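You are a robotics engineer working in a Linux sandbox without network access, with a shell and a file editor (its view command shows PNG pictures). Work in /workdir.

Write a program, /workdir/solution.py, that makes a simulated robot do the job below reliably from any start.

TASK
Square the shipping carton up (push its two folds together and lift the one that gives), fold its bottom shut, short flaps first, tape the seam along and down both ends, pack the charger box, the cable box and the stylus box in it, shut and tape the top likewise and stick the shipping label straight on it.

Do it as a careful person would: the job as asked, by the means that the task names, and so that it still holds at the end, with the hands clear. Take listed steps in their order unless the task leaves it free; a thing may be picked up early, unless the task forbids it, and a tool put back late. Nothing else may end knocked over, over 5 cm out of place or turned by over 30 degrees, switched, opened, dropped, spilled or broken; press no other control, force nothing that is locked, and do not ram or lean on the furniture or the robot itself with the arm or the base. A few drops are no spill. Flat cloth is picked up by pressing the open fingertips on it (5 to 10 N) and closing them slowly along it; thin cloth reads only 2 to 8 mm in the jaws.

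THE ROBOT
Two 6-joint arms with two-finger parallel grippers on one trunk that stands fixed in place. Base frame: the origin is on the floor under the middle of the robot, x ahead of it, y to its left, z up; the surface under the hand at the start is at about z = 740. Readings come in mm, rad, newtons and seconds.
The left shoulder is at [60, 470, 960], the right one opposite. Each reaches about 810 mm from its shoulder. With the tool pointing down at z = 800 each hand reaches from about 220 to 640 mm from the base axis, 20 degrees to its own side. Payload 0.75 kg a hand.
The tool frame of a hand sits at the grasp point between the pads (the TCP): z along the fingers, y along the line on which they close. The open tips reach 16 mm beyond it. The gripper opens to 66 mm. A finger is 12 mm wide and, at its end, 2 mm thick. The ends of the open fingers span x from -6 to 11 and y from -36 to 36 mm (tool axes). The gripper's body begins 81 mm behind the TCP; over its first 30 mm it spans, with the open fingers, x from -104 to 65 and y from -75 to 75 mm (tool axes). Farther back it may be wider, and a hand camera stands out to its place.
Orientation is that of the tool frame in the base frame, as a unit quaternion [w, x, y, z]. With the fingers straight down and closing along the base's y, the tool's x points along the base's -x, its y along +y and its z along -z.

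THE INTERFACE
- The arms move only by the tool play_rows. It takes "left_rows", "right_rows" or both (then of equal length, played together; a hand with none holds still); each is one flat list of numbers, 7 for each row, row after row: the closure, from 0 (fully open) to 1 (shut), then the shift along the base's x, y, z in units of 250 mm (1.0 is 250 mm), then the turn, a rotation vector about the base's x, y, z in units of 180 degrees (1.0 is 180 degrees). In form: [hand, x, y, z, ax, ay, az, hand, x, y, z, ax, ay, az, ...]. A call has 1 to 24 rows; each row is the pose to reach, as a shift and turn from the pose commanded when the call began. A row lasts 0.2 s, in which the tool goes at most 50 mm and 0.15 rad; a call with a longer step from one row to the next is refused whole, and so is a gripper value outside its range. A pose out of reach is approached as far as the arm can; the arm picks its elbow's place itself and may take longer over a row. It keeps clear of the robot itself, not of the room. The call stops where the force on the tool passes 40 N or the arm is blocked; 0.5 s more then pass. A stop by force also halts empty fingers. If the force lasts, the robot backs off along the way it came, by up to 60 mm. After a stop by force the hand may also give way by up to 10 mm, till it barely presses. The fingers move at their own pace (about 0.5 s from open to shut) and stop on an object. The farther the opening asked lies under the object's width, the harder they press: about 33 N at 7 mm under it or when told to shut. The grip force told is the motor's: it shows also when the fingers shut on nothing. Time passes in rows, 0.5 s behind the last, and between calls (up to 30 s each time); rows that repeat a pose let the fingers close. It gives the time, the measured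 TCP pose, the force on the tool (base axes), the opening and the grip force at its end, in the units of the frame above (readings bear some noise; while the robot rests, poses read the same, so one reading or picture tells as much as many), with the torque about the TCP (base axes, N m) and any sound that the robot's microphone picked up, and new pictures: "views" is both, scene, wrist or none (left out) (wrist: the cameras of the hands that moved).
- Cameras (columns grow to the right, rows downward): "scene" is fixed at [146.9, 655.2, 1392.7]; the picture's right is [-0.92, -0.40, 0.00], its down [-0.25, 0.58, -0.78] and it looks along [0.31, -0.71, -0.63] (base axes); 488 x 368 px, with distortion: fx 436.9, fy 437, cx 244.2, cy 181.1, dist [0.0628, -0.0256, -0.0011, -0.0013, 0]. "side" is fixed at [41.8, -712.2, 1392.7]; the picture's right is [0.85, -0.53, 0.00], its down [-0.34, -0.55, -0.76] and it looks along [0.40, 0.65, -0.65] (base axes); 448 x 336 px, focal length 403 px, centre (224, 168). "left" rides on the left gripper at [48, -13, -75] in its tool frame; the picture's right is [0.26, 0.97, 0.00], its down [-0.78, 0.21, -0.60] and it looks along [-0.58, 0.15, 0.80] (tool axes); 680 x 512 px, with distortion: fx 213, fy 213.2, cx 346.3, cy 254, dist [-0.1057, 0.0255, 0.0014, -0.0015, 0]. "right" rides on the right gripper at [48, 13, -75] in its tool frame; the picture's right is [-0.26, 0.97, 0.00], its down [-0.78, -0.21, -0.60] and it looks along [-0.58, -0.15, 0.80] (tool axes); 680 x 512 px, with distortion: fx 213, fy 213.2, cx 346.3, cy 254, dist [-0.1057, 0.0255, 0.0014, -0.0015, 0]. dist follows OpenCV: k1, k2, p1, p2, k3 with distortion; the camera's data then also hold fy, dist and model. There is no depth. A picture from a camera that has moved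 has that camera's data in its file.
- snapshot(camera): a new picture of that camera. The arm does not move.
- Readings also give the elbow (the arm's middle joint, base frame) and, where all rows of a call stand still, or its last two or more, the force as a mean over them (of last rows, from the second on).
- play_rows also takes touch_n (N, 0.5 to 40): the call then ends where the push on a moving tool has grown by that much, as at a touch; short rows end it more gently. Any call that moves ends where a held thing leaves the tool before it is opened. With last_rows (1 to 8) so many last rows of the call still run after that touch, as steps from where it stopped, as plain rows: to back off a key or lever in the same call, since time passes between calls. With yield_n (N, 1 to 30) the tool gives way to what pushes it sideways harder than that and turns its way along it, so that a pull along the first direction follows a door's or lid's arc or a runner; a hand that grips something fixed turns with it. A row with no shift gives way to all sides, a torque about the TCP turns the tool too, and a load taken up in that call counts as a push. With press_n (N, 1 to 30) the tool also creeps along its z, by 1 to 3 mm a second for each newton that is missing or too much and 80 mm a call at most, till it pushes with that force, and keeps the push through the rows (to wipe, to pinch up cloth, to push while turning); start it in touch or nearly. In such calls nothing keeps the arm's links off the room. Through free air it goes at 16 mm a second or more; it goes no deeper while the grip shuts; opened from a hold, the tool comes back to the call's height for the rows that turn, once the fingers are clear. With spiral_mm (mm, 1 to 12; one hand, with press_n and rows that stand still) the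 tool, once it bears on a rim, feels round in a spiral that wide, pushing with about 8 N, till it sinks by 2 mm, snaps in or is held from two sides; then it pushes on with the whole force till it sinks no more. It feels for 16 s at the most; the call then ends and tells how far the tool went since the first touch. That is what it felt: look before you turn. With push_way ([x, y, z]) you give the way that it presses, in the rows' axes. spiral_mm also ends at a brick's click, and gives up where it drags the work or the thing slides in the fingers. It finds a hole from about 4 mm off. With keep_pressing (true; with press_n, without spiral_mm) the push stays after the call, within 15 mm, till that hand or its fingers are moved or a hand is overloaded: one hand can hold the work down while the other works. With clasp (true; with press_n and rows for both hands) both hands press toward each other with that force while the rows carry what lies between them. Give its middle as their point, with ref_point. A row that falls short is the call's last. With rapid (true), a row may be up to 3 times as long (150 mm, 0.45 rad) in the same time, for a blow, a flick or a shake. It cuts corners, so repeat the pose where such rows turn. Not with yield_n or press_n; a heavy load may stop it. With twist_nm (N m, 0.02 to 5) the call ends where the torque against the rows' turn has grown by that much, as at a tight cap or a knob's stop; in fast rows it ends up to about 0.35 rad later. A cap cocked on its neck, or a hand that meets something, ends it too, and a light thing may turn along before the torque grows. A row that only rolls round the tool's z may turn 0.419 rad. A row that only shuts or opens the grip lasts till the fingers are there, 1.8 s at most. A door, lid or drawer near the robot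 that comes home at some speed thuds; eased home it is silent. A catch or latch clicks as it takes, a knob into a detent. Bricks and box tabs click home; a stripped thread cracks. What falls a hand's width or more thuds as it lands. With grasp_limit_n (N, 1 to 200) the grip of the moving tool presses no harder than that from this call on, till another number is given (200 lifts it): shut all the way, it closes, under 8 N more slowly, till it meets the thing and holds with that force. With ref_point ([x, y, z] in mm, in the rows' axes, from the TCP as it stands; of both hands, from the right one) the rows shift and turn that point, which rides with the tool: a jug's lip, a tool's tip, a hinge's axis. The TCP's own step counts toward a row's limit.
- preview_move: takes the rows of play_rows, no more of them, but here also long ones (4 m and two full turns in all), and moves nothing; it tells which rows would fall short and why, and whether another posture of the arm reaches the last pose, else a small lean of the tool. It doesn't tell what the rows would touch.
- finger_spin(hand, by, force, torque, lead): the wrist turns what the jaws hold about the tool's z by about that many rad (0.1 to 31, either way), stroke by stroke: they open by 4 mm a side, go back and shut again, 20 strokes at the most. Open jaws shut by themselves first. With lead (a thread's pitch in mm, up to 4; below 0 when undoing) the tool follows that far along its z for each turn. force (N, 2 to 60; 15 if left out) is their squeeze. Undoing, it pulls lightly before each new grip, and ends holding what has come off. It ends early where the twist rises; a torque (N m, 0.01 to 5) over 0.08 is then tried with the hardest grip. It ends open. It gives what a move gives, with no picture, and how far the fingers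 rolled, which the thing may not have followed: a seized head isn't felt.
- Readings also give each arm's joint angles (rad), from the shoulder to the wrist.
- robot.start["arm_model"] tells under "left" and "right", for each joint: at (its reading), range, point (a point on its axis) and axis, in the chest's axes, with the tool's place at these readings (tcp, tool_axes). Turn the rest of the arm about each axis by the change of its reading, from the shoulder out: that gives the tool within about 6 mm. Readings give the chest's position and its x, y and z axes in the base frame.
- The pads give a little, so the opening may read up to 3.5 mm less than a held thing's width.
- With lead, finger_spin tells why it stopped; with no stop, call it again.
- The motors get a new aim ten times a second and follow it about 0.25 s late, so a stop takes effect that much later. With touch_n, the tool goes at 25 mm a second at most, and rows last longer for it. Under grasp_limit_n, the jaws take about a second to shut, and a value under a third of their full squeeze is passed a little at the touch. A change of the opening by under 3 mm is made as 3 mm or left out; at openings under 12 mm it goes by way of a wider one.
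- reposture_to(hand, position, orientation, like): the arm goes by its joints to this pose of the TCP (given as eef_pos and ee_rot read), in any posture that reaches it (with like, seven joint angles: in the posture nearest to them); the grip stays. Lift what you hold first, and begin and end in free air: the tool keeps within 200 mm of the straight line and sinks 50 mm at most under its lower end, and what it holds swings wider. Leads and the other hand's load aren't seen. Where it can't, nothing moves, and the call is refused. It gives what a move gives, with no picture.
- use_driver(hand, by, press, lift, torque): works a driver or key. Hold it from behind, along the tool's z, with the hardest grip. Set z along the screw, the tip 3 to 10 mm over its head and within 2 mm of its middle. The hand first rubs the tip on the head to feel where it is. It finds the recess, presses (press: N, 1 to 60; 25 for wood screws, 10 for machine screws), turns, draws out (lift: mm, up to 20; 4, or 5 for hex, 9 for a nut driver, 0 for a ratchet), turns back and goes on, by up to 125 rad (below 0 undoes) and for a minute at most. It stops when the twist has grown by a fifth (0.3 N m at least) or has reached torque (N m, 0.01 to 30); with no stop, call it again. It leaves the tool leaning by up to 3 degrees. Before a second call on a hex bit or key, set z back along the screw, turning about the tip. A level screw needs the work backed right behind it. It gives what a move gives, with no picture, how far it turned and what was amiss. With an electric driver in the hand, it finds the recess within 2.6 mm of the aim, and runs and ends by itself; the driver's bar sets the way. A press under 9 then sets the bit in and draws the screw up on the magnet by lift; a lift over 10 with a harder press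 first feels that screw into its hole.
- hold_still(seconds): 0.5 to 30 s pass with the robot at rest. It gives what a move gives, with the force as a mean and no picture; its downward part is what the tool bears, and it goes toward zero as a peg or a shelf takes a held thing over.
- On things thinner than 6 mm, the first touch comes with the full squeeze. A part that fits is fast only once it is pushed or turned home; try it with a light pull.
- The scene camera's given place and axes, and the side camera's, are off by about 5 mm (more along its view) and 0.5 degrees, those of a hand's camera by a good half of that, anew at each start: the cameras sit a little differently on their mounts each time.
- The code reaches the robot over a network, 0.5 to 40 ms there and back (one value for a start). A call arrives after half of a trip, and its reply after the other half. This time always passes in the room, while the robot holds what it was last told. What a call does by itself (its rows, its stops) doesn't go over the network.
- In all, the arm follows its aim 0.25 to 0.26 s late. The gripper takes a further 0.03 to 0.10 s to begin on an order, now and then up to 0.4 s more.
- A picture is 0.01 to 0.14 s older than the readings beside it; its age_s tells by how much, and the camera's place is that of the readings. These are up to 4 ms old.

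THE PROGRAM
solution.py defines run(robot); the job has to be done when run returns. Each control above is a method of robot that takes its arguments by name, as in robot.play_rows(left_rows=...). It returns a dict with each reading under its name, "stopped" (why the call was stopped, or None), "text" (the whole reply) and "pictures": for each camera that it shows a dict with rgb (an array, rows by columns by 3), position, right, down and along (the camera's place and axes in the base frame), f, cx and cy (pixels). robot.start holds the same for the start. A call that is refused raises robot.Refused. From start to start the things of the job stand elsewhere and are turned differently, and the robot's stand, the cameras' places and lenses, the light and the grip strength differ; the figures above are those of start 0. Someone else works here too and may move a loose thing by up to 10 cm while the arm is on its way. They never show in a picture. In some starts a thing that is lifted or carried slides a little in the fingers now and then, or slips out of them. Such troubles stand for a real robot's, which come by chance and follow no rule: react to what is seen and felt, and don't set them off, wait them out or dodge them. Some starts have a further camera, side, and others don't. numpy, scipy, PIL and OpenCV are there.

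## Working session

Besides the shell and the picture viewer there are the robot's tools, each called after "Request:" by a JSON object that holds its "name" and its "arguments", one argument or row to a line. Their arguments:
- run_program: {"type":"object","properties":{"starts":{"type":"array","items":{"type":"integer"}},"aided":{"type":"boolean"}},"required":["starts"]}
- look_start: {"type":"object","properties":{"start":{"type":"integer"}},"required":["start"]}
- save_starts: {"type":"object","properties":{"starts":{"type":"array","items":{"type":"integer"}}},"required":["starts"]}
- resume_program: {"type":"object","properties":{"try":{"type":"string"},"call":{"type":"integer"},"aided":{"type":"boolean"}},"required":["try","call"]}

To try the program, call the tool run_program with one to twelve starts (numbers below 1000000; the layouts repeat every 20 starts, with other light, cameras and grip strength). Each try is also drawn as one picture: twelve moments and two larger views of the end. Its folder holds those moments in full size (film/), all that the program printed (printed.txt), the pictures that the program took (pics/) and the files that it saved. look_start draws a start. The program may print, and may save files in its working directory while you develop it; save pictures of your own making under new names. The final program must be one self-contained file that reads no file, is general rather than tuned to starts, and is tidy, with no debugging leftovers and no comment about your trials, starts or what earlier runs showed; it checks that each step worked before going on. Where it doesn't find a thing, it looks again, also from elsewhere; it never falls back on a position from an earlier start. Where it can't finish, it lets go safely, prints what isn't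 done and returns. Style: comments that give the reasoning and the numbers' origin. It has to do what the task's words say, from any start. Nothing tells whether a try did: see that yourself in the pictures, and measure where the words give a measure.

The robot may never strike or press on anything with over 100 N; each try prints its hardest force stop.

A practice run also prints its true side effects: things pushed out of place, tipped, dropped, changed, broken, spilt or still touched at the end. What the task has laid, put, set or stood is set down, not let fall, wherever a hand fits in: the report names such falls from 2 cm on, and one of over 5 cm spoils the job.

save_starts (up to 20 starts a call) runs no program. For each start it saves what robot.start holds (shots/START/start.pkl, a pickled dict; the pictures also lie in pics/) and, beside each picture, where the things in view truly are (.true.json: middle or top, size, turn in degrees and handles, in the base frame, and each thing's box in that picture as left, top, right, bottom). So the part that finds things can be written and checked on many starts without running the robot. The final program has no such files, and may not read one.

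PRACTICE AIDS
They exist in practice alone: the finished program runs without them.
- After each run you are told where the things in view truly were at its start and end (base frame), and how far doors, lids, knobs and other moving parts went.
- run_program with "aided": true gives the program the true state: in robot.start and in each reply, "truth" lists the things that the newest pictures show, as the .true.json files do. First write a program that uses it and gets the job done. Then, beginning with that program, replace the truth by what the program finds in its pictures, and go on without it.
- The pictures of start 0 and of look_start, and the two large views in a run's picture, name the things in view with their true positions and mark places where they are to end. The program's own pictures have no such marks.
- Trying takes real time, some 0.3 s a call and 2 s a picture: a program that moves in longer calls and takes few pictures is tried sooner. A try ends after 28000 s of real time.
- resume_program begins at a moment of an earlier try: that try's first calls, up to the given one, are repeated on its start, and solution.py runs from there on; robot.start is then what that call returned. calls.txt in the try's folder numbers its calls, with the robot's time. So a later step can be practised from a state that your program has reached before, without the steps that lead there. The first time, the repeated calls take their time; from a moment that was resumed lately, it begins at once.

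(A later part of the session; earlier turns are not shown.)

```bash
cd /workdir && cat src/10_geom.py src/20_motion.py
```

```text
import contextlib
import functools
import itertools

import numpy as np
import cv2
from scipy import ndimage, optimize
from scipy.spatial.transform import Rotation

HANDS = ("left", "right")
TABLE = 740.0                   # height of the table top (task sheet)
EX, EY, EZ = np.eye(3)


class Failed(Exception):
    """A step did not work and cannot be put right."""


# ------------------------------------------------------------------ geometry
# Poses are 4 x 4 matrices in mm; angles in the task's steps are in degrees.

def vec(*a):
    return np.array(a, float)


def unit(v):
    return np.asarray(v, float) / np.linalg.norm(v)


def pose(p=(0, 0, 0), rot=None):
    t = np.eye(4)
    t[:3, 3] = p
    if rot is not None:
        t[:3, :3] = rot
    return t


def shift(x, y, z):
    return pose((x, y, z))


def rot_of(v):
    return cv2.Rodrigues(np.asarray(v, float))[0]


def rotvec(rot):
    return Rotation.from_matrix(rot[:3, :3]).as_rotvec()


def turn(axis, degrees, about=(0, 0, 0)):
    rot = rot_of(unit(axis) * np.radians(degrees))
    return pose(np.asarray(about, float) - rot @ about, rot)


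def inv(t):
    return pose(-t[:3, :3].T @ t[:3, 3], t[:3, :3].T)


def at(t, points):
    return np.asarray(points, float) @ t[:3, :3].T + t[:3, 3]


def moved(t, d):
    return pose(t[:3, 3] + d, t[:3, :3])


def aim(p, z, y):
    """Tool pose at p with the fingers along z, closing as nearly along y as can be."""
    z = unit(z)
    y = unit(y - z * np.dot(y, z))
    return pose(p, np.column_stack([np.cross(y, z), y, z]))


def flat_pose(x, y, yaw, z=TABLE):
    return shift(x, y, z) @ turn(EZ, yaw)


def yaw_of(t):
    return np.degrees(np.arctan2(t[1, 0], t[0, 0]))


def wrap(degrees, period=360.0):
    return (degrees + period / 2) % period - period / 2


def gap(a, b):
    """Distance in mm and angle in rad between two poses."""
    cos = (np.sum(a[:3, :3] * b[:3, :3]) - 1) / 2
    return np.linalg.norm(a[:3, 3] - b[:3, 3]), np.arccos(np.clip(cos, -1, 1))


def blend(a, b, s):
    step = rot_of(s * rotvec(b[:3, :3] @ a[:3, :3].T))
    return pose(a[:3, 3] + s * (b[:3, 3] - a[:3, 3]), step @ a[:3, :3])


def nudged(t, d):
    """The pose shifted by d[:3] and turned about its own origin by the rotation vector d[3:]."""
    return pose(t[:3, 3] + d[:3], rot_of(d[3:6]) @ t[:3, :3])


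def offset(a, b):
    """The six numbers that nudge a into b."""
    return np.r_[b[:3, 3] - a[:3, 3], rotvec(b[:3, :3] @ a[:3, :3].T)]


# ---------------------------------------------------------------- kinematics
# Link lengths and joint ranges as robot.start["arm_model"] gives them; its third joint is fixed.

SIDE = {"left": -1, "right": 1}
UPPER_OUT, UPPER, FOREARM, HAND = 60.0, 300.0, 300.0, 199.7
# Two ranges are cut short: the elbow stays out of the room behind the robot, and bent, since near the
# stretched arm the joints' friction reads as 40 N on the tool.
LIMITS = np.array([[-3.054, 3.054], [-0.9, 1.221], [0.6, 3.106],
                   [-3.054, 3.054], [-1.832, 2.199], [-3.054, 3.054]])
TOOL_AXES = np.array([[0, 0, 1.0], [0, 1, 0], [-1, 0, 0]])


def tipped(p, heading, dip, roll=0, tip=(4, 0, 16)):
    """Tool pose that has its point tip at p; at roll 0 the jaws are level and the camera is underneath."""
    return pose(p) @ turn(EZ, heading) @ turn(EY, dip) @ pose(rot=TOOL_AXES) @ turn(EZ, roll) @ pose(-vec(*tip))


def shoulder(hand):
    return vec(60, -470 * SIDE[hand], 960)


def spin(axis, a):
    c, s = np.cos(a), np.sin(a)
    return np.array([[[1, 0, 0], [0, c, -s], [0, s, c]], [[c, 0, s], [0, 1, 0], [-s, 0, c]],
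                     [[c, -s, 0], [s, c, 0], [0, 0, 1]]][axis])


def chain(hand, q):
    """Tool pose, the six joint axes and a point on each."""
    s, top = SIDE[hand], shoulder(hand)
    waist = spin(2, s * q[0])
    elbow = top + waist @ spin(1, q[1]) @ (UPPER_OUT, 0, UPPER)
    fore = waist @ spin(1, q[1] + q[2] - np.pi / 2)
    wrist = elbow + FOREARM * fore[:, 0]
    rolled = fore @ spin(0, s * q[3])
    last = rolled @ spin(1, q[4]) @ spin(0, s * q[5])
    axes = np.array([s * EZ, waist[:, 1], waist[:, 1], s * fore[:, 0], rolled[:, 1], s * last[:, 0]])
    points = np.array([top, top, elbow, wrist, wrist, wrist])
    return pose(wrist + HAND * last[:, 0], last @ TOOL_AXES), axes, points


def forward(hand, q):
    return chain(hand, q)[0]


def jacobian(hand, q):
    tool, axes, points = chain(hand, q)
    return np.vstack([np.cross(axes, tool[:3, 3] - points).T, axes.T])


def inverse(hand, tool, flip=False):
    """Joint angles with the elbow up; beyond reach the elbow's angle comes out under its limit."""
    s = SIDE[hand]
    w = tool[:3, 3] - HAND * tool[:3, 2] - shoulder(hand)
    heading, out = np.arctan2(w[1], w[0]), np.hypot(w[0], w[1])
    upper, crook = np.hypot(UPPER_OUT, UPPER), np.arctan2(UPPER_OUT, UPPER)
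    cos = (w @ w - upper ** 2 - FOREARM ** 2) / (2 * upper * FOREARM)
    bend = np.arccos(np.clip(cos, -1, 1))
    lift = np.arctan2(out, w[2]) - crook - np.arctan2(FOREARM * np.sin(bend), upper + FOREARM * np.cos(bend))
    elbow = bend + crook if cos <= 1 else 1 - cos
    m = (spin(2, heading) @ spin(1, lift + bend + crook - np.pi / 2)).T @ tool[:3, :3] @ TOOL_AXES.T
    f = -1 if flip else 1
    return vec(s * heading, lift, elbow, s * np.arctan2(f * m[1, 0], -f * m[2, 0]),
               f * np.arccos(np.clip(m[0, 0], -1, 1)), s * np.arctan2(f * m[0, 1], f * m[0, 2]))


# ----------------------------------------------------------------------- arms
# The readings come from the motors. What truly holds differs from them by a fixed offset in each
# joint and a shift of the arm's foot, and the hand's camera sits a little off its place. All poses
# in the task's steps are true ones; Arm converts.

ROW_UNITS = vec(250, 250, 250, np.pi, np.pi, np.pi)
STICTION = vec(3, 10, 7.5, 4, 4, 3) / 1000       # rad that each joint trails its command, measured
SAG = vec(0, 67, 15, 85, 85, 0) / 1e6            # rad for each mm of lever, measured
NO_LOAD = np.zeros((0, 4))


class Arm:
    def __init__(self, hand):
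        self.hand = hand
        self.error = np.zeros(15)     # joint offsets (6), shift of the foot (3), camera mount (6)
        self.friction = STICTION
        self.opening = 66.0
        self.load = NO_LOAD           # balls round what the hand holds, in the tool frame

    def read(self, reply):
        w, x, y, z = reply[self.hand + "_ee_rot"]
        self.reading = pose(reply[self.hand + "_eef_pos"], Rotation.from_quat([x, y, z, w]).as_matrix())
        self.joints = np.array(reply[self.hand + "_joint angles"])[[0, 1, 3, 4, 5, 6]]
        self.force = np.array(reply[self.hand + "_force"])
        self.width = reply[self.hand + "_opening"]

    def forget(self):
        """At the start and after a stop the rows count from the command that holds the arm where it is."""
        self.q, self.way = self.joints, np.zeros(6)
        self.sent = self.command(self.q)

    def true(self, q, error=None):
        error = self.error if error is None else error
        return moved(forward(self.hand, q + error[:6]), error[6:9])

    @property
    def tool(self):
        """Where the tool truly is."""
        return self.true(self.joints) @ inv(forward(self.hand, self.joints)) @ self.reading

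    @property
    def goal(self):
        """Where the tool was last told to be."""
        return self.true(self.q)

    def solve(self, tool, flip):
        return inverse(self.hand, moved(tool, -self.error[6:9]), flip) - self.error[:6]

    def trace(self, poses, q):
        """Joint angles along the poses, going on from q; angles run on past their limits."""
        path = []
        for tool in poses:
            both = [self.solve(tool, flip) for flip in (False, True)]
            both = [q + wrap(b - q, 2 * np.pi) for b in both]
            q = min(both, key=lambda b: np.abs(b - q).sum())
            path.append(q)

    def command(self, q, blocked=False, trim=0):
        """The pose to ask for so that the joints, which trail and sag, come to q; blocked ones do not turn."""
        if not blocked:
            self.way = np.clip(self.way + (q - self.q) / 0.002, -1, 1)
        self.q = q
        # Sag and the shoulder's friction grow with the lever (mm) of the weight beyond each joint.
        tool, axes, points = chain(self.hand, q)
        middles = np.tile((points[3] + tool[:3, 3]) / 2, (6, 1))
        middles[1] = 0.35 * points[2] + 0.4 * points[3] + 0.25 * tool[:3, 3]
        lever = (np.cross(middles - points, -EZ) * axes).sum(1)
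        self.friction = STICTION + vec(0, 23e-6, 0, 0, 0, 0) * np.abs(lever)
        return forward(self.hand, q + self.way * self.friction - SAG * lever + trim)

    def balls(self, q, opening=None):
        """Balls (x, y, z, radius) that cover the arm, its hand and its load."""
        half = (self.opening if opening is None else opening) / 2
        tool, _, points = chain(self.hand, q + self.error[:6])
        fingers = [(x, s * (half + y), z, r) for s in (-1, 1) for x, y, z, r in FINGER]
        local = np.vstack([fingers, BODY, (48, 13 * SIDE[self.hand], -80, 21), self.load])
        links = [points[3] + s * (points[2] - points[3]) for s in np.linspace(0, 1, 7)] + [(points[1] + points[2]) / 2]
        centres = np.vstack([at(tool, local[:, :3]), links]) + self.error[6:9]
        return np.c_[centres, np.r_[local[:, 3], 40, 40, 42, 42, 42, 45, 55, 55]]


# The gripper as balls in the tool frame, from the task sheet and from the hands' views of each other.
FINGER = [(2, 1, 12, 4), (3, 3, 0, 7), (5, 7, -18, 12), (8, 12, -42, 20), (6, 14, -68, 22)]
BODY = [(-5, y, -100, 26) for y in (-56, -28, 0, 28, 56)] + [
    (-55, 0, -108, 28), (-82, 0, -108, 27), (0, 0, -135, 40), (0, 0, -170, 40)]


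def block(frame, size, centre=(0, 0, 0)):
    """An obstacle: the inverse of its pose and half its size."""
    return inv(frame @ pose(centre)), np.asarray(size, float) / 2


def clearance(balls, blocks, others=None):
    """The least gap between the balls and the blocks or the other balls."""
    frames, halves = np.array([b[0] for b in blocks]), np.array([b[1] for b in blocks])
    out = np.abs(balls[:, :3] @ frames[:, :3, :3].transpose(0, 2, 1) + frames[:, None, :3, 3]) - halves[:, None]
    gaps = np.linalg.norm(np.maximum(out, 0), axis=2) + np.minimum(out.max(2), 0) - balls[:, 3]
    if others is None:
        return gaps.min()
    apart = np.linalg.norm(balls[:, None, :3] - others[:, :3], axis=2) - balls[:, 3:] - others[:, 3]
    return min(gaps.min(), apart.min())


def slack(path):
    """How far the joints stay from their limits, in rad."""
    return min((path - LIMITS[:, 0]).min(), (LIMITS[:, 1] - path).min())


def densify(waypoints, mm, rad):
    """Straight lines through the waypoints ({hand: poses}) in steps that all hands take together."""
    lists = list(waypoints.values())
    out = [[] for _ in lists]
    for i in range(1, len(lists[0])):
        steps = int(max(max(np.divide(gap(w[i - 1], w[i]), (mm, rad))) for w in lists)) + 1
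        for rows, w in zip(out, lists):
            rows += [blend(w[i - 1], w[i], (k + 1) / steps) for k in range(steps)]
    return dict(zip(waypoints, out))


def between(a, b, rad):
    steps = int(np.abs((b - a) * (2, 2, 1.5, 1, 1, 0.7)).max() / rad) + 1
    return [a + (b - a) * (k + 1) / steps for k in range(steps)]


def find_way(start, goal, free):
    """Joint waypoints from start to goal by two random trees that grow together (RRT-Connect)."""
    def open_line(a, b):
        return all(free(q) for q in between(a, b, 0.05))

    if open_line(start, goal):
        return [start, goal]
    random = np.random.default_rng(0)
    trees = [[[start]], [[goal]]]
    for round_ in range(1500):
        spread = vec(0.4, 0.5, 0.5, 0.6, 0.6, 0.6) * (0.5 + round_ / 150)
        target = start + (goal - start) * random.uniform(-0.1, 1.1) + random.normal(size=6) * spread
        target = np.clip(target, LIMITS[:, 0] + 0.1, LIMITS[:, 1] - 0.1)
        ends = []
        for tree in trees[::1 if round_ % 2 else -1]:
            branch = min(tree, key=lambda b: np.abs(b[-1] - target).sum())
            reached = list(itertools.takewhile(free, between(branch[-1], target, 0.05)))
            if not reached:
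                break
            tree.append(branch + [reached[-1]])
            ends.append(reached[-1])
            target = reached[-1]
        if len(ends) == 2 and np.allclose(*ends):
            way = trees[0][-1] + trees[1][-1][-2::-1]
            way = [start] + [q for a, b in zip(way, way[1:]) for q in between(a, b, 0.3)]
            short = [0]
            while short[-1] < len(way) - 1:
                short.append(next((k for k in range(len(way) - 1, short[-1] + 1, -1)
                                   if open_line(way[short[-1]], way[k])), short[-1] + 1))
            return [way[k] for k in short]
    raise Failed("no free way for the arm")


class Rig:
    """Both arms, and the things that they have to keep clear of."""

    def __init__(self, robot):
        self.robot = robot
        self.arms = {hand: Arm(hand) for hand in HANDS}
        self.fixed = {name: View(picture).camera for name, picture in robot.start["pictures"].items() if name not in HANDS}
        self.take(robot.start)
        for arm in self.arms.values():
            arm.forget()
        # The robot's platform has its top at z = 833 and its front at x = 175.
        self.things = {"table": [block(shift(400, 0, TABLE - 100), (3000, 3000, 200))],
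                       "robot": [block(shift(0, 0, 815), (350, 1240, 40))]
                       + [block(pose(shoulder(h)), (190, 190, 200), (0, 0, -60)) for h in HANDS]}

    def take(self, reply):
        self.reply = reply
        for arm in self.arms.values():
            arm.read(reply)

    def other(self, hand):
        return self.arms[HANDS[hand == "left"]]

    def blocks(self, ignore=()):
        return [b for name, group in self.things.items() if name not in ignore for b in group]

    def room(self, hand, q, ignore=(), opening=None):
        """The gap between this arm at q and all else."""
        other = self.other(hand)
        return clearance(self.arms[hand].balls(q, opening)[:-2], self.blocks(ignore),
                         None if "arm" in ignore else other.balls(other.q))

    def play(self, paths, rest=0, blocked=False, **options):
        """Run joint paths of equal length. False if the robot stopped on the way."""
        return self.send({hand: [self.arms[hand].command(q, blocked) for q in paths[hand]] for hand in paths}, rest, **options)

    def send(self, commands, rest=0, **options):
        arms = [self.arms[hand] for hand in commands]
        rows = densify({arm.hand: [arm.sent] + commands[arm.hand] for arm in arms}, 48, 0.145)
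        rows = {hand: poses + poses[-1:] * rest for hand, poses in rows.items()}
        for first in range(0, len(rows[arms[0].hand]), 24):
            part = {a.hand + "_rows": [float(x) for t in rows[a.hand][first:first + 24]
                                       for x in (1 - a.opening / 66, *offset(a.sent, t) / ROW_UNITS)] for a in arms}
            self.take(self.robot.play_rows(**part, **options))
            if self.reply["stopped"]:
                for arm in self.arms.values():
                    arm.forget()
                return False
            if "out of reach" in self.reply["text"]:
                # The call has ended at a pose that is not told; a move to where it is makes it known.
                for arm in arms:
                    self.reposture(arm.hand, arm.joints)
                return False
            for arm in arms:
                arm.sent = rows[arm.hand][first:first + 24][-1]
        return True

    def line(self, waypoints, speed=100, rest=0, **options):
        """Straight lines through true poses ({hand: pose or poses}), at about this speed in mm/s."""
        waypoints = {hand: [self.arms[hand].goal] + list(np.reshape(w, (-1, 4, 4))) for hand, w in waypoints.items()}
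        paths = {hand: self.arms[hand].trace(poses, self.arms[hand].q)
                 for hand, poses in densify(waypoints, speed / 5, min(speed / 1200, 0.12)).items()}
        if min(slack(path) for path in paths.values()) < -0.01:
            raise Failed("a move lies out of the arm's reach")
        return self.play(paths, rest, **options)

    def settle(self, *hands, within=1.5, tries=3):
        """Take out what the joints still lack; only for hands that touch nothing."""
        for _ in range(tries):
            commands = {}
            for arm in (a for a in map(self.arms.get, hands) if gap(a.tool, a.goal)[0] > within):
                # Friction swallows small reversals, so a joint that went too far backs off and comes the same way again.
                q, lack = arm.q, arm.q - arm.trace([arm.tool], arm.q)[0]
                again = (np.abs(lack) > 0.001) & (lack * arm.way < np.abs(lack))
                back = arm.command(q - np.where(arm.way < 0, -0.005, 0.005) * again, trim=lack)
                commands[arm.hand] = [back] * 3 + [arm.command(q, trim=lack)]
            if not commands or not self.send(commands):
                return
            # Rows are relative, so counting from the plain command keeps the correction for later moves.
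            for arm in map(self.arms.get, commands):
                arm.sent = arm.command(arm.q)

    def insist(self, *hands):
        """Ask once more for what soft joints under load have not given."""
        arms = [self.arms[hand] for hand in hands]
        self.move({a.hand: moved(a.goal, np.clip(a.goal[:3, 3] - a.tool[:3, 3], -18, 18)) for a in arms}, 60)

    def grip(self, openings, rest=0, **options):
        for hand, opening in openings.items():
            self.arms[hand].opening = opening
        return self.play({hand: [self.arms[hand].q] for hand in openings}, rest, **options)

    def rate(self, hand, poses, ignore=(), opening=None, enough=15):
        """The better wrist posture for a run of poses: (merit, first joint angles, least gap)."""
        arm = self.arms[hand]
        poses = [poses[0]] + densify({hand: poses}, 25, 0.15)[hand]
        best = (-np.inf, None, -np.inf)
        for flip in (False, True):
            path = arm.trace(poses, arm.solve(poses[0], flip))
            spare = slack(path)
            if spare < 0.03 or np.abs(path[:, 4]).min() < 0.12:
                continue
            gap_ = min(self.room(hand, q, ignore, opening) for q in path)
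            # A straight wrist swings round fast, so it costs merit, as do joints near their ends.
            swing = np.abs(np.diff(path[:, 3])).max(initial=0)
            merit = (min(gap_, enough) + 30 * min(spare, 0.25) - 60 * max(swing - 0.25, 0)
                     - 0.5 * np.abs(path[0] - arm.q).sum() - 2 * max(np.abs(path[:, 3]).max() - 1.6, 0))
            best = max(best, (merit, path[0], gap_), key=lambda b: b[0])
        return best

    def best(self, hand, runs, ignore=(), opening=None, enough=15):
        """Of several runs of poses the best one's number, its first joint angles and its least gap."""
        rated = [self.rate(hand, run, ignore, opening, enough) for run in runs]
        k = max(range(len(runs)), key=lambda k: rated[k][0])
        return k, rated[k][1], rated[k][2]

    def approach(self, hand, runs, ignore=(), least=0, opening=None):
        """Go to where the best of the runs begins; gives its number."""
        k, q, gap_ = self.best(hand, runs, ignore, opening)
        print("   approach", hand, k, "of", len(runs), "gap %.0f" % gap_, q)
        if gap_ < least:
            raise Failed("the %s hand has no room" % hand)
        self.travel(hand, q)
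        self.settle(hand)
        return k

    def move(self, waypoints, speed=100, rest=0, **options):
        """A line that nothing should stop."""
        if not self.line(waypoints, speed, rest, **options):
            raise Failed("a move was stopped (%s)" % (self.reply["stopped"] or "out of reach"))

    def travel(self, hand, goal, ignore=(), margin=30):
        """Go to joint angles, or to a pose, round all that is known to stand in the way."""
        arm = self.arms[hand]
        if np.ndim(goal) == 2:
            goal = self.rate(hand, [goal], ignore)[1]
            if goal is None:
                raise Failed("a place lies out of the arm's reach")
        if np.abs(goal - arm.q).max() < 0.01:
            return
        ends = [(arm.true(q), self.room(hand, q, ignore)) for q in (arm.q, goal)]

        def free(q):
            # The margin narrows toward an end that is itself close to something.
            tool = arm.true(q)
            need = min(margin, *(gap_ - 2 + 0.15 * gap(tool, end)[0] for end, gap_ in ends))
            return self.room(hand, q, ignore) >= need

        way = find_way(arm.q, goal, free)
        path = [q for a, b in zip(way, way[1:]) for q in between(a, b, 0.11)]
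        # Poses do not tell the wrist which way to bend on from straight; there it goes by its joints.
        straight = ndimage.binary_dilation([abs(q[4]) < 0.15 for q in path])
        for by_joints, run in itertools.groupby(zip(straight, path), key=lambda s: s[0]):
            run = [q for _, q in run]
            if not (all(self.reposture(hand, q) for q in run[::-6][::-1]) if by_joints else self.play({hand: run})):
                raise Failed("the %s arm did not get through" % hand)

    def reposture(self, hand, q):
        arm, tool = self.arms[hand], forward(hand, q)
        x, y, z, w = Rotation.from_matrix(tool[:3, :3]).as_quat()
        self.take(self.robot.reposture_to(hand=hand, position=tool[:3, 3].tolist(), orientation=[w, x, y, z],
                                          like=np.insert(q, 2, 0).tolist()))
        for stopped in self.arms.values() if self.reply["stopped"] else [arm]:
            stopped.forget()
        arm.sent = arm.reading
        return not self.reply["stopped"]
```

```bash
cd /workdir && cat src/30_view.py src/40_calibrate.py src/45_carton.py
```

```text
# ------------------------------------------------------------------- pictures

# Lightness, blueness and greenness, measured in the cameras' pictures: of the wood, and counted from that
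# the middle and the spread of the other colours.
WOOD = vec(4.55, -0.53, 0)
COLOURS = {name: np.float32(numbers) for name, numbers in {
    "brown": ((0.05, 0, 0.02), (0.3, 0.13, 0.06)), "white": ((0.8, 0.48, 0), (0.22, 0.16, 0.07)),
    "black": ((-0.4, 0.52, 0), (0.35, 0.17, 0.07)), "blue": ((0.1, 1.3, 0), (0.4, 0.28, 0.12)),
    "red": ((-0.1, -0.45, -0.36), (0.35, 0.22, 0.12)), "orange": ((0, -0.5, 0.1), (0.35, 0.17, 0.09))}.items()}


class View:
    """A picture with its camera's lens and pose (x right, y down, z along)."""

    def __init__(self, picture):
        self.rgb = np.asarray(picture["rgb"], np.float32)
        self.prepare()
        self.focal = vec(picture["f"], picture.get("fy", picture["f"]))
        self.centre = vec(picture["cx"], picture["cy"])
        self.dist = np.asarray(picture.get("dist", np.zeros(5)), float)
        u, _, v = np.linalg.svd(np.column_stack([picture["right"], picture["down"], picture["along"]]))
        self.camera = pose(picture["position"], u @ v)
        self.free = np.ones(self.rgb.shape[:2], np.uint8)

    def prepare(self):
        # Differences of logarithms depend neither on the brightness nor on the colour cast.
        self.log = np.log(cv2.GaussianBlur(self.rgb, (0, 0), 0.8) + 6)
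        height, width = self.rgb.shape[:2]
        self.coarse = np.dstack(np.meshgrid(np.arange(1.5, width, 4), np.arange(1.5, height, 4)))
        self.depth = np.full(self.coarse.shape[:2], 1e4, np.float32)

    def tones(self):
        """Lightness, blueness and greenness of each pixel, counted from those of the table's wood."""
        tones = self.log @ np.float32([[1 / 3, -1, -0.5], [1 / 3, 0, 1], [1 / 3, 1, -0.5]])
        x, y, _ = self.on_plane(self.coarse, TABLE).T
        some = self.sample(tones, self.coarse).reshape(-1, 3)
        wood = (np.abs(some[:, 1:] - WOOD[1:]) < (0.22, 0.1)).all(1) & (np.hypot(x - 450, y + 200) < 600)
        return tones - np.float32(np.median(some[wood], 0) if wood.sum() > 200 else WOOD)

    def likeness(self):
        """For each colour how much each pixel looks like it, from 0 to 255."""
        odds = {name: np.exp(-0.5 * (((self.tones - middle) / spread) ** 2 @ np.ones(3, np.float32)).clip(0, 60))
                for name, (middle, spread) in COLOURS.items()}
        total = sum(odds.values()) + 1e-4
        return {name: np.uint8(255 * odds[name] / total) for name in odds}

    def grain(self):
        """How clearly an edge runs through each pixel, and which way: cosine and sine of twice its normal's angle."""
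        gx, gy = (cv2.Sobel(self.tones[..., :2], cv2.CV_32F, *d) / 8 for d in ((1, 0), (0, 1)))
        strength = (gx * gx + gy * gy).sum(2) + 0.025 ** 2
        return cv2.GaussianBlur(np.dstack([(gx * gx - gy * gy).sum(2) / strength, 2 * (gx * gy).sum(2) / strength]), (0, 0), 1.5)

    def support(self, points, tangents):
        """How much the picture speaks for an edge at each point, or against it; 0 where it is not seen."""
        pixels, normals = self.across(points, tangents)
        (c, s), (x, y) = np.moveaxis(self.sample(self.grain, pixels), -1, 0), np.moveaxis(normals, -1, 0)
        return (c * (x * x - y * y) + s * 2 * x * y - 0.25) * self.sees(pixels, points)

    def like(self, colour, pixels):
        return self.sample(self.likeness[colour], pixels) / 255

    def project(self, points, camera=None):
        """Pixels of points; far off the picture for those behind the lens or outside its field."""
        camera = self.camera if camera is None else camera
        c = (points - camera[:3, 3]) @ camera[:3, :3]
        depth = np.maximum(c[..., 2], 1.0)
        x, y = c[..., 0] / depth, c[..., 1] / depth
        r2 = x * x + y * y
        k1, k2, p1, p2 = self.dist[:4]
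        scale = 1 + k1 * r2 + k2 * r2 * r2
        pixels = np.stack([x * scale + 2 * p1 * x * y + p2 * (r2 + 2 * x * x),
                           y * scale + p1 * (r2 + 2 * y * y) + 2 * p2 * x * y], -1) * self.focal + self.centre
        pixels[(c[..., 2] <= 1) | (r2 > (6 if k2 > 0 else 1))] = -1000
        return pixels

    def rays(self, pixels):
        """Directions in the base frame that the pixels look along."""
        lens = np.array([[self.focal[0], 0, self.centre[0]], [0, self.focal[1], self.centre[1]], [0, 0, 1]])
        plain = cv2.undistortPointsIter(np.asarray(pixels, float).reshape(-1, 1, 2), lens, self.dist, None, None,
                                        (cv2.TERM_CRITERIA_COUNT, 30, 0))[:, 0]
        return np.c_[plain, np.ones(len(plain))] @ self.camera[:3, :3].T

    def on_plane(self, pixels, height):
        rays = self.rays(pixels)
        eye = self.camera[:3, 3]
        return eye + rays * ((height - eye[2]) / np.minimum(rays[:, 2], -1e-3))[:, None]

    def sample(self, image, pixels, border=0):
        flat = np.asarray(pixels, np.float32).reshape(-1, 2)
        padded = np.r_[flat, np.zeros((-len(flat) % 1024, 2), np.float32)].reshape(-1, 1024, 2)
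        out = cv2.remap(image, padded, None, cv2.INTER_LINEAR, borderValue=border)
        return out.reshape((-1,) + image.shape[2:])[:len(flat)].reshape(pixels.shape[:-1] + image.shape[2:])

    def sees(self, pixels, points=None):
        """Which pixels show neither arm; and, given their points, nothing else in front of these."""
        free = self.sample(self.free * 255, pixels) == 255
        if points is None:
            return free
        return free & (self.sample(self.depth, (pixels - 1.5) / 4, 1e4) > np.linalg.norm(points - self.camera[:3, 3], axis=-1))

    def hide(self, balls):
        """Mark what lies behind these balls as not seen."""
        height, width = self.free.shape
        hidden = behind(self.camera[:3, 3], self.rays(self.coarse), balls).reshape(self.depth.shape)
        self.free[np.kron(hidden, np.ones((4, 4)))[:height, :width] > 0] = 0

    def shade(self, blocks):
        """Note how far the sight goes before it meets one of these blocks."""
        depth = first_hit(self.camera[:3, 3], self.rays(self.coarse), blocks)
        self.depth = cv2.erode(depth.reshape(self.depth.shape).astype(np.float32), np.ones((3, 3)))

    def across(self, points, tangents, camera=None):
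        """Pixels of points on edges, and the edges' normals there: outward where a face lies to the left."""
        pixels = self.project(points, camera)
        along = self.project(points + tangents, camera) - pixels
        along /= np.linalg.norm(along, axis=-1, keepdims=True) + 1e-9
        return pixels, np.stack([-along[..., 1], along[..., 0]], -1)

    def edges(self, image, points, tangents, reach, camera=None, signed=True, least=0.05):
        """The strongest step of the image within reach (pixels) across each edge point."""
        pixels, normals = self.across(points, tangents, camera)
        s = np.arange(-reach - 1.5, reach + 1.6, 0.5)
        grid = pixels[:, None] + normals[:, None] * s[:, None]
        sideways = normals[:, None, ::-1] * (1.5, -1.5)
        profile = sum(self.sample(image, grid + k * sideways) for k in (-1, 0, 1)) / 3
        step, s = profile[:, :-4] - profile[:, 4:], s[2:-2]
        step = step if signed else np.linalg.norm(step.reshape(step.shape[:2] + (-1,)), axis=2)
        peaks = (step[:, 1:-1] >= step[:, :-2]) & (step[:, 1:-1] > step[:, 2:])
        # Very strong steps count little more than clear ones, so that the nearer of two wins.
        k = 1 + np.argmax((np.minimum(step, 0.3 + 0.2 * step) * np.exp(-0.5 * (s / reach) ** 2))[:, 1:-1] * peaks, 1)
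        a, b, c = (step[np.arange(len(k)), k + d] for d in (-1, 0, 1))
        found = s[k] + 0.5 * np.clip((a - c) / (2 * (a - 2 * b + c) - 1e-9), -0.5, 0.5)
        seen = self.sees(grid, points[:, None]).all(1)
        return pixels + normals * found[:, None], normals, seen & (b > least) & (b >= np.maximum(a, c)), seen


def behind(eye, rays, balls):
    """Which rays from the eye meet one of the balls (those round the eye itself apart)."""
    centres = balls[:, :3] - eye
    distance = np.linalg.norm(centres, axis=1)
    cos = np.sqrt(1 - np.minimum(balls[:, 3] / distance, 1) ** 2)
    outside = distance > balls[:, 3] + 5
    rays = rays / np.linalg.norm(rays, axis=1, keepdims=True)
    return (rays @ (centres / distance[:, None]).T > cos)[:, outside].any(1)


def first_hit(eye, rays, blocks):
    """How far each ray goes from the eye till it meets a block."""
    rays, depth = rays / np.linalg.norm(rays, axis=1, keepdims=True), np.full(len(rays), 1e4)
    for frame, half in blocks:
        faces = (np.array([-half, half]) - at(frame, eye))[:, None] / (rays @ frame[:3, :3].T + 1e-12)
        enter, leave = faces.min(0).max(1), faces.max(0).min(1)
        depth = np.where((0 < enter) & (enter < leave), np.minimum(depth, enter), depth)
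    return depth


def edge_points(segments, count):
    """Points spread over the segments, and the segments' directions at them."""
    segments = np.asarray(segments, float)
    s = np.linspace(0.07, 0.93, count)[:, None]
    points = segments[:, None, 0] * (1 - s) + segments[:, None, 1] * s
    along = segments[:, 1] - segments[:, 0]
    return points.reshape(-1, 3), np.repeat(along / np.linalg.norm(along, axis=1, keepdims=True), count, 0)


def placed_camera(view, arm, error=None):
    """The true pose of a hand's camera when it took the view."""
    error = arm.error if error is None else error
    told = inv(forward(arm.hand, view.joints)) @ view.told
    return arm.true(view.joints, error) @ nudged(told, error[9:])


def look(rig, name):
    view = View(rig.robot.snapshot(camera=name)["pictures"][name])
    view.name, view.told = name, view.camera
    if name in HANDS:
        view.joints = rig.arms[name].joints
        view.camera = placed_camera(view, rig.arms[name])
    else:
        view.camera = rig.fixed[name]
    view.hide(np.vstack([a.balls(a.joints, a.width) for a in rig.arms.values()]))
    return view


def look_round(rig):
    return [look(rig, name) for name in (*HANDS, *rig.fixed)]


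def gaze(rig, hand, target, headings, dips, distance, rolls=(90, -90)):
    """Point the hand so that the target shows between its camera's edge and its fingers."""
    runs = [[tipped(target, *way, (40, 0, distance))] for way in itertools.product(headings, dips, rolls)]
    _, q, room = rig.best(hand, runs, enough=40)
    if room > 15:
        rig.travel(hand, q)


def viewpoints(rig, hand, target, distances, tilts, count=400):
    """Joint angles, found by chance, at which the hand points at the target from free air."""
    arm, random, found = rig.arms[hand], np.random.default_rng(1), []
    for _ in range(count):
        z = (turn(EZ, random.uniform(0, 360)) @ turn(EX, random.uniform(*tilts)))[:3, :3] @ -EZ
        tool = aim(target - z * random.uniform(*distances), z, random.normal(size=3))
        for flip in (False, True):
            q = arm.solve(tool, flip)
            if slack(q) > 0.2 and abs(q[3]) < 1.5 and abs(q[5]) < 2.2 and abs(q[4]) > 0.25 and rig.room(hand, q) > 30:
                found.append(q)
    return found


# ---------------------------------------------------------------- calibration
# The flat carton is the pattern. Its frame: origin on the table under its middle, x toward the top
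# flaps, y toward the left fold. It is 370 x 254 mm; the long flaps reach to 127, the short to 123.

def flat_outline():
    """The flat carton's upper edges, the card to their left; the first ten make the outline."""
    def top(x, y):
        return x, y, 12.5 if y < 35 else 11.5 - 0.03 * (y - 38)
    outline = [(127, -182, 127, 32), (123, 38, 123, 182), (53, -182, 127, -182), (123, 182, 53, 182)]
    slots = [(127, 32, 53, 32), (53, 38, 123, 38)]
    folds = [(-48, -185, 48, -185), (48, 185, -48, 185)]

    def mirrored(lines):
        return lines + [(-c, d, -a, b) for a, b, c, d in lines]
    return [(top(a, b), top(c, d)) for a, b, c, d in mirrored(outline) + folds + mirrored(slots)]


def card_image(view):
    """Card is brighter than the wood, and yellower."""
    return 2 * view.log[..., 1] - view.log[..., 0]


def slopes(view, image, blur):
    smooth = cv2.GaussianBlur(image, (0, 0), blur)
    return np.dstack([cv2.Sobel(smooth, cv2.CV_32F, *d) / 8 * view.free for d in ((1, 0), (0, 1))])


def find_flat(view, x=(230, 600), y=(-480, -60), yaw=(-40, 50)):
    """The flat carton's pose that fits the view best, roughly."""
    slope = slopes(view, card_image(view), 3.5)
    points, tangents = edge_points(flat_outline()[:10], 5)
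    spots = np.dstack(np.meshgrid(np.arange(*x, 8), np.arange(*y, 8), TABLE)[:3]).reshape(-1, 1, 3)
    best = (-np.inf, None)
    for angle in np.arange(*yaw, 3):
        turned = turn(EZ, angle)
        pixels, normals = view.across(spots + at(turned, points), at(turned, tangents))
        score = np.clip(-(view.sample(slope, pixels) * normals).sum(2), -0.01, 0.025).sum(1)
        best = max(best, (score.max(), pose(spots[score.argmax(), 0]) @ turned), key=lambda b: b[0])
    return best[1]


def locate_camera(view, flat, degrees, mm=30):
    """The camera's pose over the flat carton and its covariance; None if the edges do not fit."""
    points, tangents = edge_points(flat_outline(), 14)
    points, tangents = at(flat, points), tangents @ flat[:3, :3].T
    image = card_image(view)
    slope = slopes(view, image, 2.5)

    def score(d):
        pixels, normals = view.across(points[:140:2], tangents[:140:2], nudged(view.camera, d))
        return np.clip(-(view.sample(slope, pixels) * normals).sum(1), 0, 0.03).sum()

    steps = np.radians(np.arange(-degrees, degrees + 0.1, 1.5))
    d = max((vec(0, 0, 0, *w) for w in itertools.product(steps, repeat=3)), key=score)
    for reach in (12, 10, 7, 5, 3, 2.5):
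        pixels, normals, good, seen = view.edges(image, points, tangents, reach, nudged(view.camera, d))
        good[140:] &= reach <= 5
        if good.sum() < 40:
            return None

        def misfit(d):
            return np.r_[((view.project(points, nudged(view.camera, d)) - pixels) * normals).sum(1)[good], d[:3] / mm]

        fit = optimize.least_squares(misfit, d, loss="soft_l1", f_scale=reach / 6, x_scale=[1] * 3 + [0.005] * 3)
        d = fit.x
    if (np.abs(fit.fun) < 0.7).sum() < 0.65 * seen.sum():
        return None
    return inv(flat) @ nudged(view.camera, d), np.linalg.inv(fit.jac.T @ fit.jac)


# How large each error may be, from the task sheet: joints (rad), foot, camera place (mm) and axes.
ERROR_SIZE = np.r_[np.radians([0.5, 0.5, 0.5, 3, 3, 3]), 4, 4, 4, 2.5, 2.5, 2.5, np.radians([0.3] * 3)]


def adjust(rig, sightings, flat):
    """Fit the arms' errors and the carton's pose to the sightings; gives that pose and their misfits."""
    noise = np.diag(np.r_[[0.7] * 3, [0.002] * 3] ** 2)
    weights = [np.linalg.inv(np.linalg.cholesky(spread + noise)) for _, _, spread in sightings]

    def misfit(x):
        errors = dict(zip(HANDS, x[3:].reshape(2, -1) * ERROR_SIZE))
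        return np.concatenate([weight @ offset(placed_camera(view, rig.arms[view.name], errors[view.name]),
                                               flat_pose(*x[:3]) @ seen)
                               for (view, seen, _), weight in zip(sightings, weights)] + [x[3:]])

    start = np.concatenate([flat[:2, 3], [yaw_of(flat)]] + [rig.arms[hand].error / ERROR_SIZE for hand in HANDS])
    fit = optimize.least_squares(misfit, start, loss="soft_l1", f_scale=2.5)
    for hand, error in zip(HANDS, fit.x[3:].reshape(2, -1) * ERROR_SIZE):
        rig.arms[hand].error = error
    return flat_pose(*fit.x[:3]), np.linalg.norm(fit.fun[:6 * len(sightings)].reshape(-1, 6), axis=1)


def park(rig, hand):
    """High up on the hand's own side, out of the other's way."""
    rig.travel(hand, vec(0.35, -0.35, 1.75, 0, 1.65, 0.35))


def calibrate(rig):
    """Look at the flat carton from many postures. Gives its pose and the views."""
    views, sightings, flat = [], [], None
    rig.travel("right", aim((330, -270, 1090), (0.1, 0, -1), EY))
    park(rig, "left")
    for hand in ("right", "left"):
        arm = rig.arms[hand]
        if flat is None:
            flat = find_flat(look(rig, hand))
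        choice = viewpoints(rig, hand, flat[:3, 3], (220, 420), (0, 60), 1500)
        visited, count = [], 0
        while count < 7 and len(visited) < 14 and choice:
            # Postures that differ most tell the joints' errors apart best.
            q = max(choice, key=lambda q: min((np.linalg.norm((q - v) * (2, 2, 2, 1, 1, 0.5)) for v in visited),
                                              default=-np.abs(q - arm.q).sum()))
            visited.append(q)
            rig.travel(hand, q)
            views.append(look(rig, hand))
            sighting = locate_camera(views[-1], flat, 3 if count >= 2 else 9)
            if sighting is not None:
                count += 1
                sightings.append((views[-1],) + sighting)
                flat, misfits = adjust(rig, sightings, flat)
        park(rig, hand)
    print(len(views), np.round(misfits, 1))
    for name in rig.fixed:
        views.append(look(rig, name))
        sighting = locate_camera(views[-1], flat, 1.5, 1.5)
        print('   fixed',name,None if sighting is None else offset(rig.fixed[name],flat @ sighting[0])*(1,1,1,57,57,57))
        if sighting is not None:
            views[-1].camera = rig.fixed[name] = flat @ sighting[0]
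    for view in views[:-len(rig.fixed)]:
        view.camera = placed_camera(view, rig.arms[view.name])
    return flat, views


# ----------------------------------------------------------------- the carton
# Its frame: origin in its middle, y along the seams toward its left end, z toward the flaps that
# are worked on. The sizes are measured on the flat carton; the walls are hinged at their inner faces.

LONG, WIDE, BOARD, FLAP = 220.0, 150.0, 3.5, 76.0
FAR, LEFT, NEAR, RIGHT = range(4)
RIM = (50.5, 47.0, 50.5, 47.0)          # the flaps' creases, from the middle
STANDING = RIM[FAR] + FLAP               # the middle's height while it stands on its open flaps
SPAN = (LONG, WIDE, LONG, WIDE)
UPPER_FLAPS, LOWER_FLAPS = 0, 1


class Carton:
    def __init__(self, frame, skew=0.0):
        self.frame = frame
        self.skew = skew                 # degrees by which the end walls stand off square
        self.flaps = np.zeros((2, 4))    # degrees by which each flap is folded in
        self.taped = False               # tape holds the upper flaps shut

    @property
    def stands(self):
        return self.frame[2, 2] > 0.7

    @property
    def turned(self):
        """It has been turned over: its shut bottom is the lower end."""
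        return self.flaps[LOWER_FLAPS].min() > 80

    def moved_to(self, frame, skew=None):
        other = Carton(frame, self.skew if skew is None else skew)
        other.flaps, other.taped = self.flaps.copy(), self.taped
        return other

    def wall(self, side):
        """A wall's frame: origin in the middle of the board, x outward, z as the carton's."""
        s = np.radians(self.skew)
        place = (shift(0, LONG / 2, 0) @ turn(EZ, 90 + self.skew) if side % 2
                 else shift(WIDE / 2 * np.cos(s), WIDE / 2 * np.sin(s), 0))
        return self.frame @ turn(EZ, 180 * (side // 2)) @ place @ shift(BOARD / 2, 0, 0)

    def flap(self, side, end=UPPER_FLAPS, angle=None):
        """A flap's frame: origin in the middle of its crease, x out of its outer face, z toward its edge."""
        angle = self.flaps[end, side] if angle is None else angle
        return self.wall(side) @ turn(EX, 180 * end) @ shift(0, 0, RIM[side]) @ turn(EY, -angle)

    def panels(self):
        """Middle and size of each wall and flap."""
        return [(self.wall(k), (BOARD, SPAN[k], 2 * RIM[k])) for k in range(4)] + [
            (self.flap(k, end) @ shift(0, 0, FLAP / 2), (BOARD, SPAN[k] - 6, FLAP)) for end in (0, 1) for k in range(4)]

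    def blocks(self):
        return [block(*panel) for panel in self.panels()]

    def changed(self, x=0, y=0, yaw=0, skew=0, *flaps):
        """A copy that is shifted on the table, turned about its middle, sheared, and has its upper flaps folded on."""
        other = self.moved_to(nudged(self.frame, vec(x, y, 0, 0, 0, np.radians(yaw))), self.skew + skew)
        if not self.stands:
            other.frame[2, 3] = TABLE + BOARD + WIDE / 2 * np.cos(np.radians(other.skew))
        other.flaps[UPPER_FLAPS, :len(flaps)] += np.multiply(flaps, not self.taped)
        return other

    def flap_edges(self, side, end=UPPER_FLAPS, angle=None):
        """A flap's three free edges; the long one in two halves."""
        half = SPAN[side] / 2 - 3
        corners = at(self.flap(side, end, angle), [(1, -half, 0), (1, -half, FLAP), (1, 0, FLAP), (1, half, FLAP), (1, half, 0)])
        return list(zip(corners, corners[1:]))

    def edges(self):
        """The walls' corners and creases, and the flaps' edges."""
        edges = []
        for side in range(4):
            half, rim = SPAN[side] / 2 + BOARD / 2, RIM[side]
            corners = at(self.wall(side), [(0, -half, rim), (0, half, rim), (0, half, -rim), (0, -half, -rim)])
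            edges += list(zip(corners, corners[1:])) + self.flap_edges(side) + self.flap_edges(side, LOWER_FLAPS)
        return edges
```

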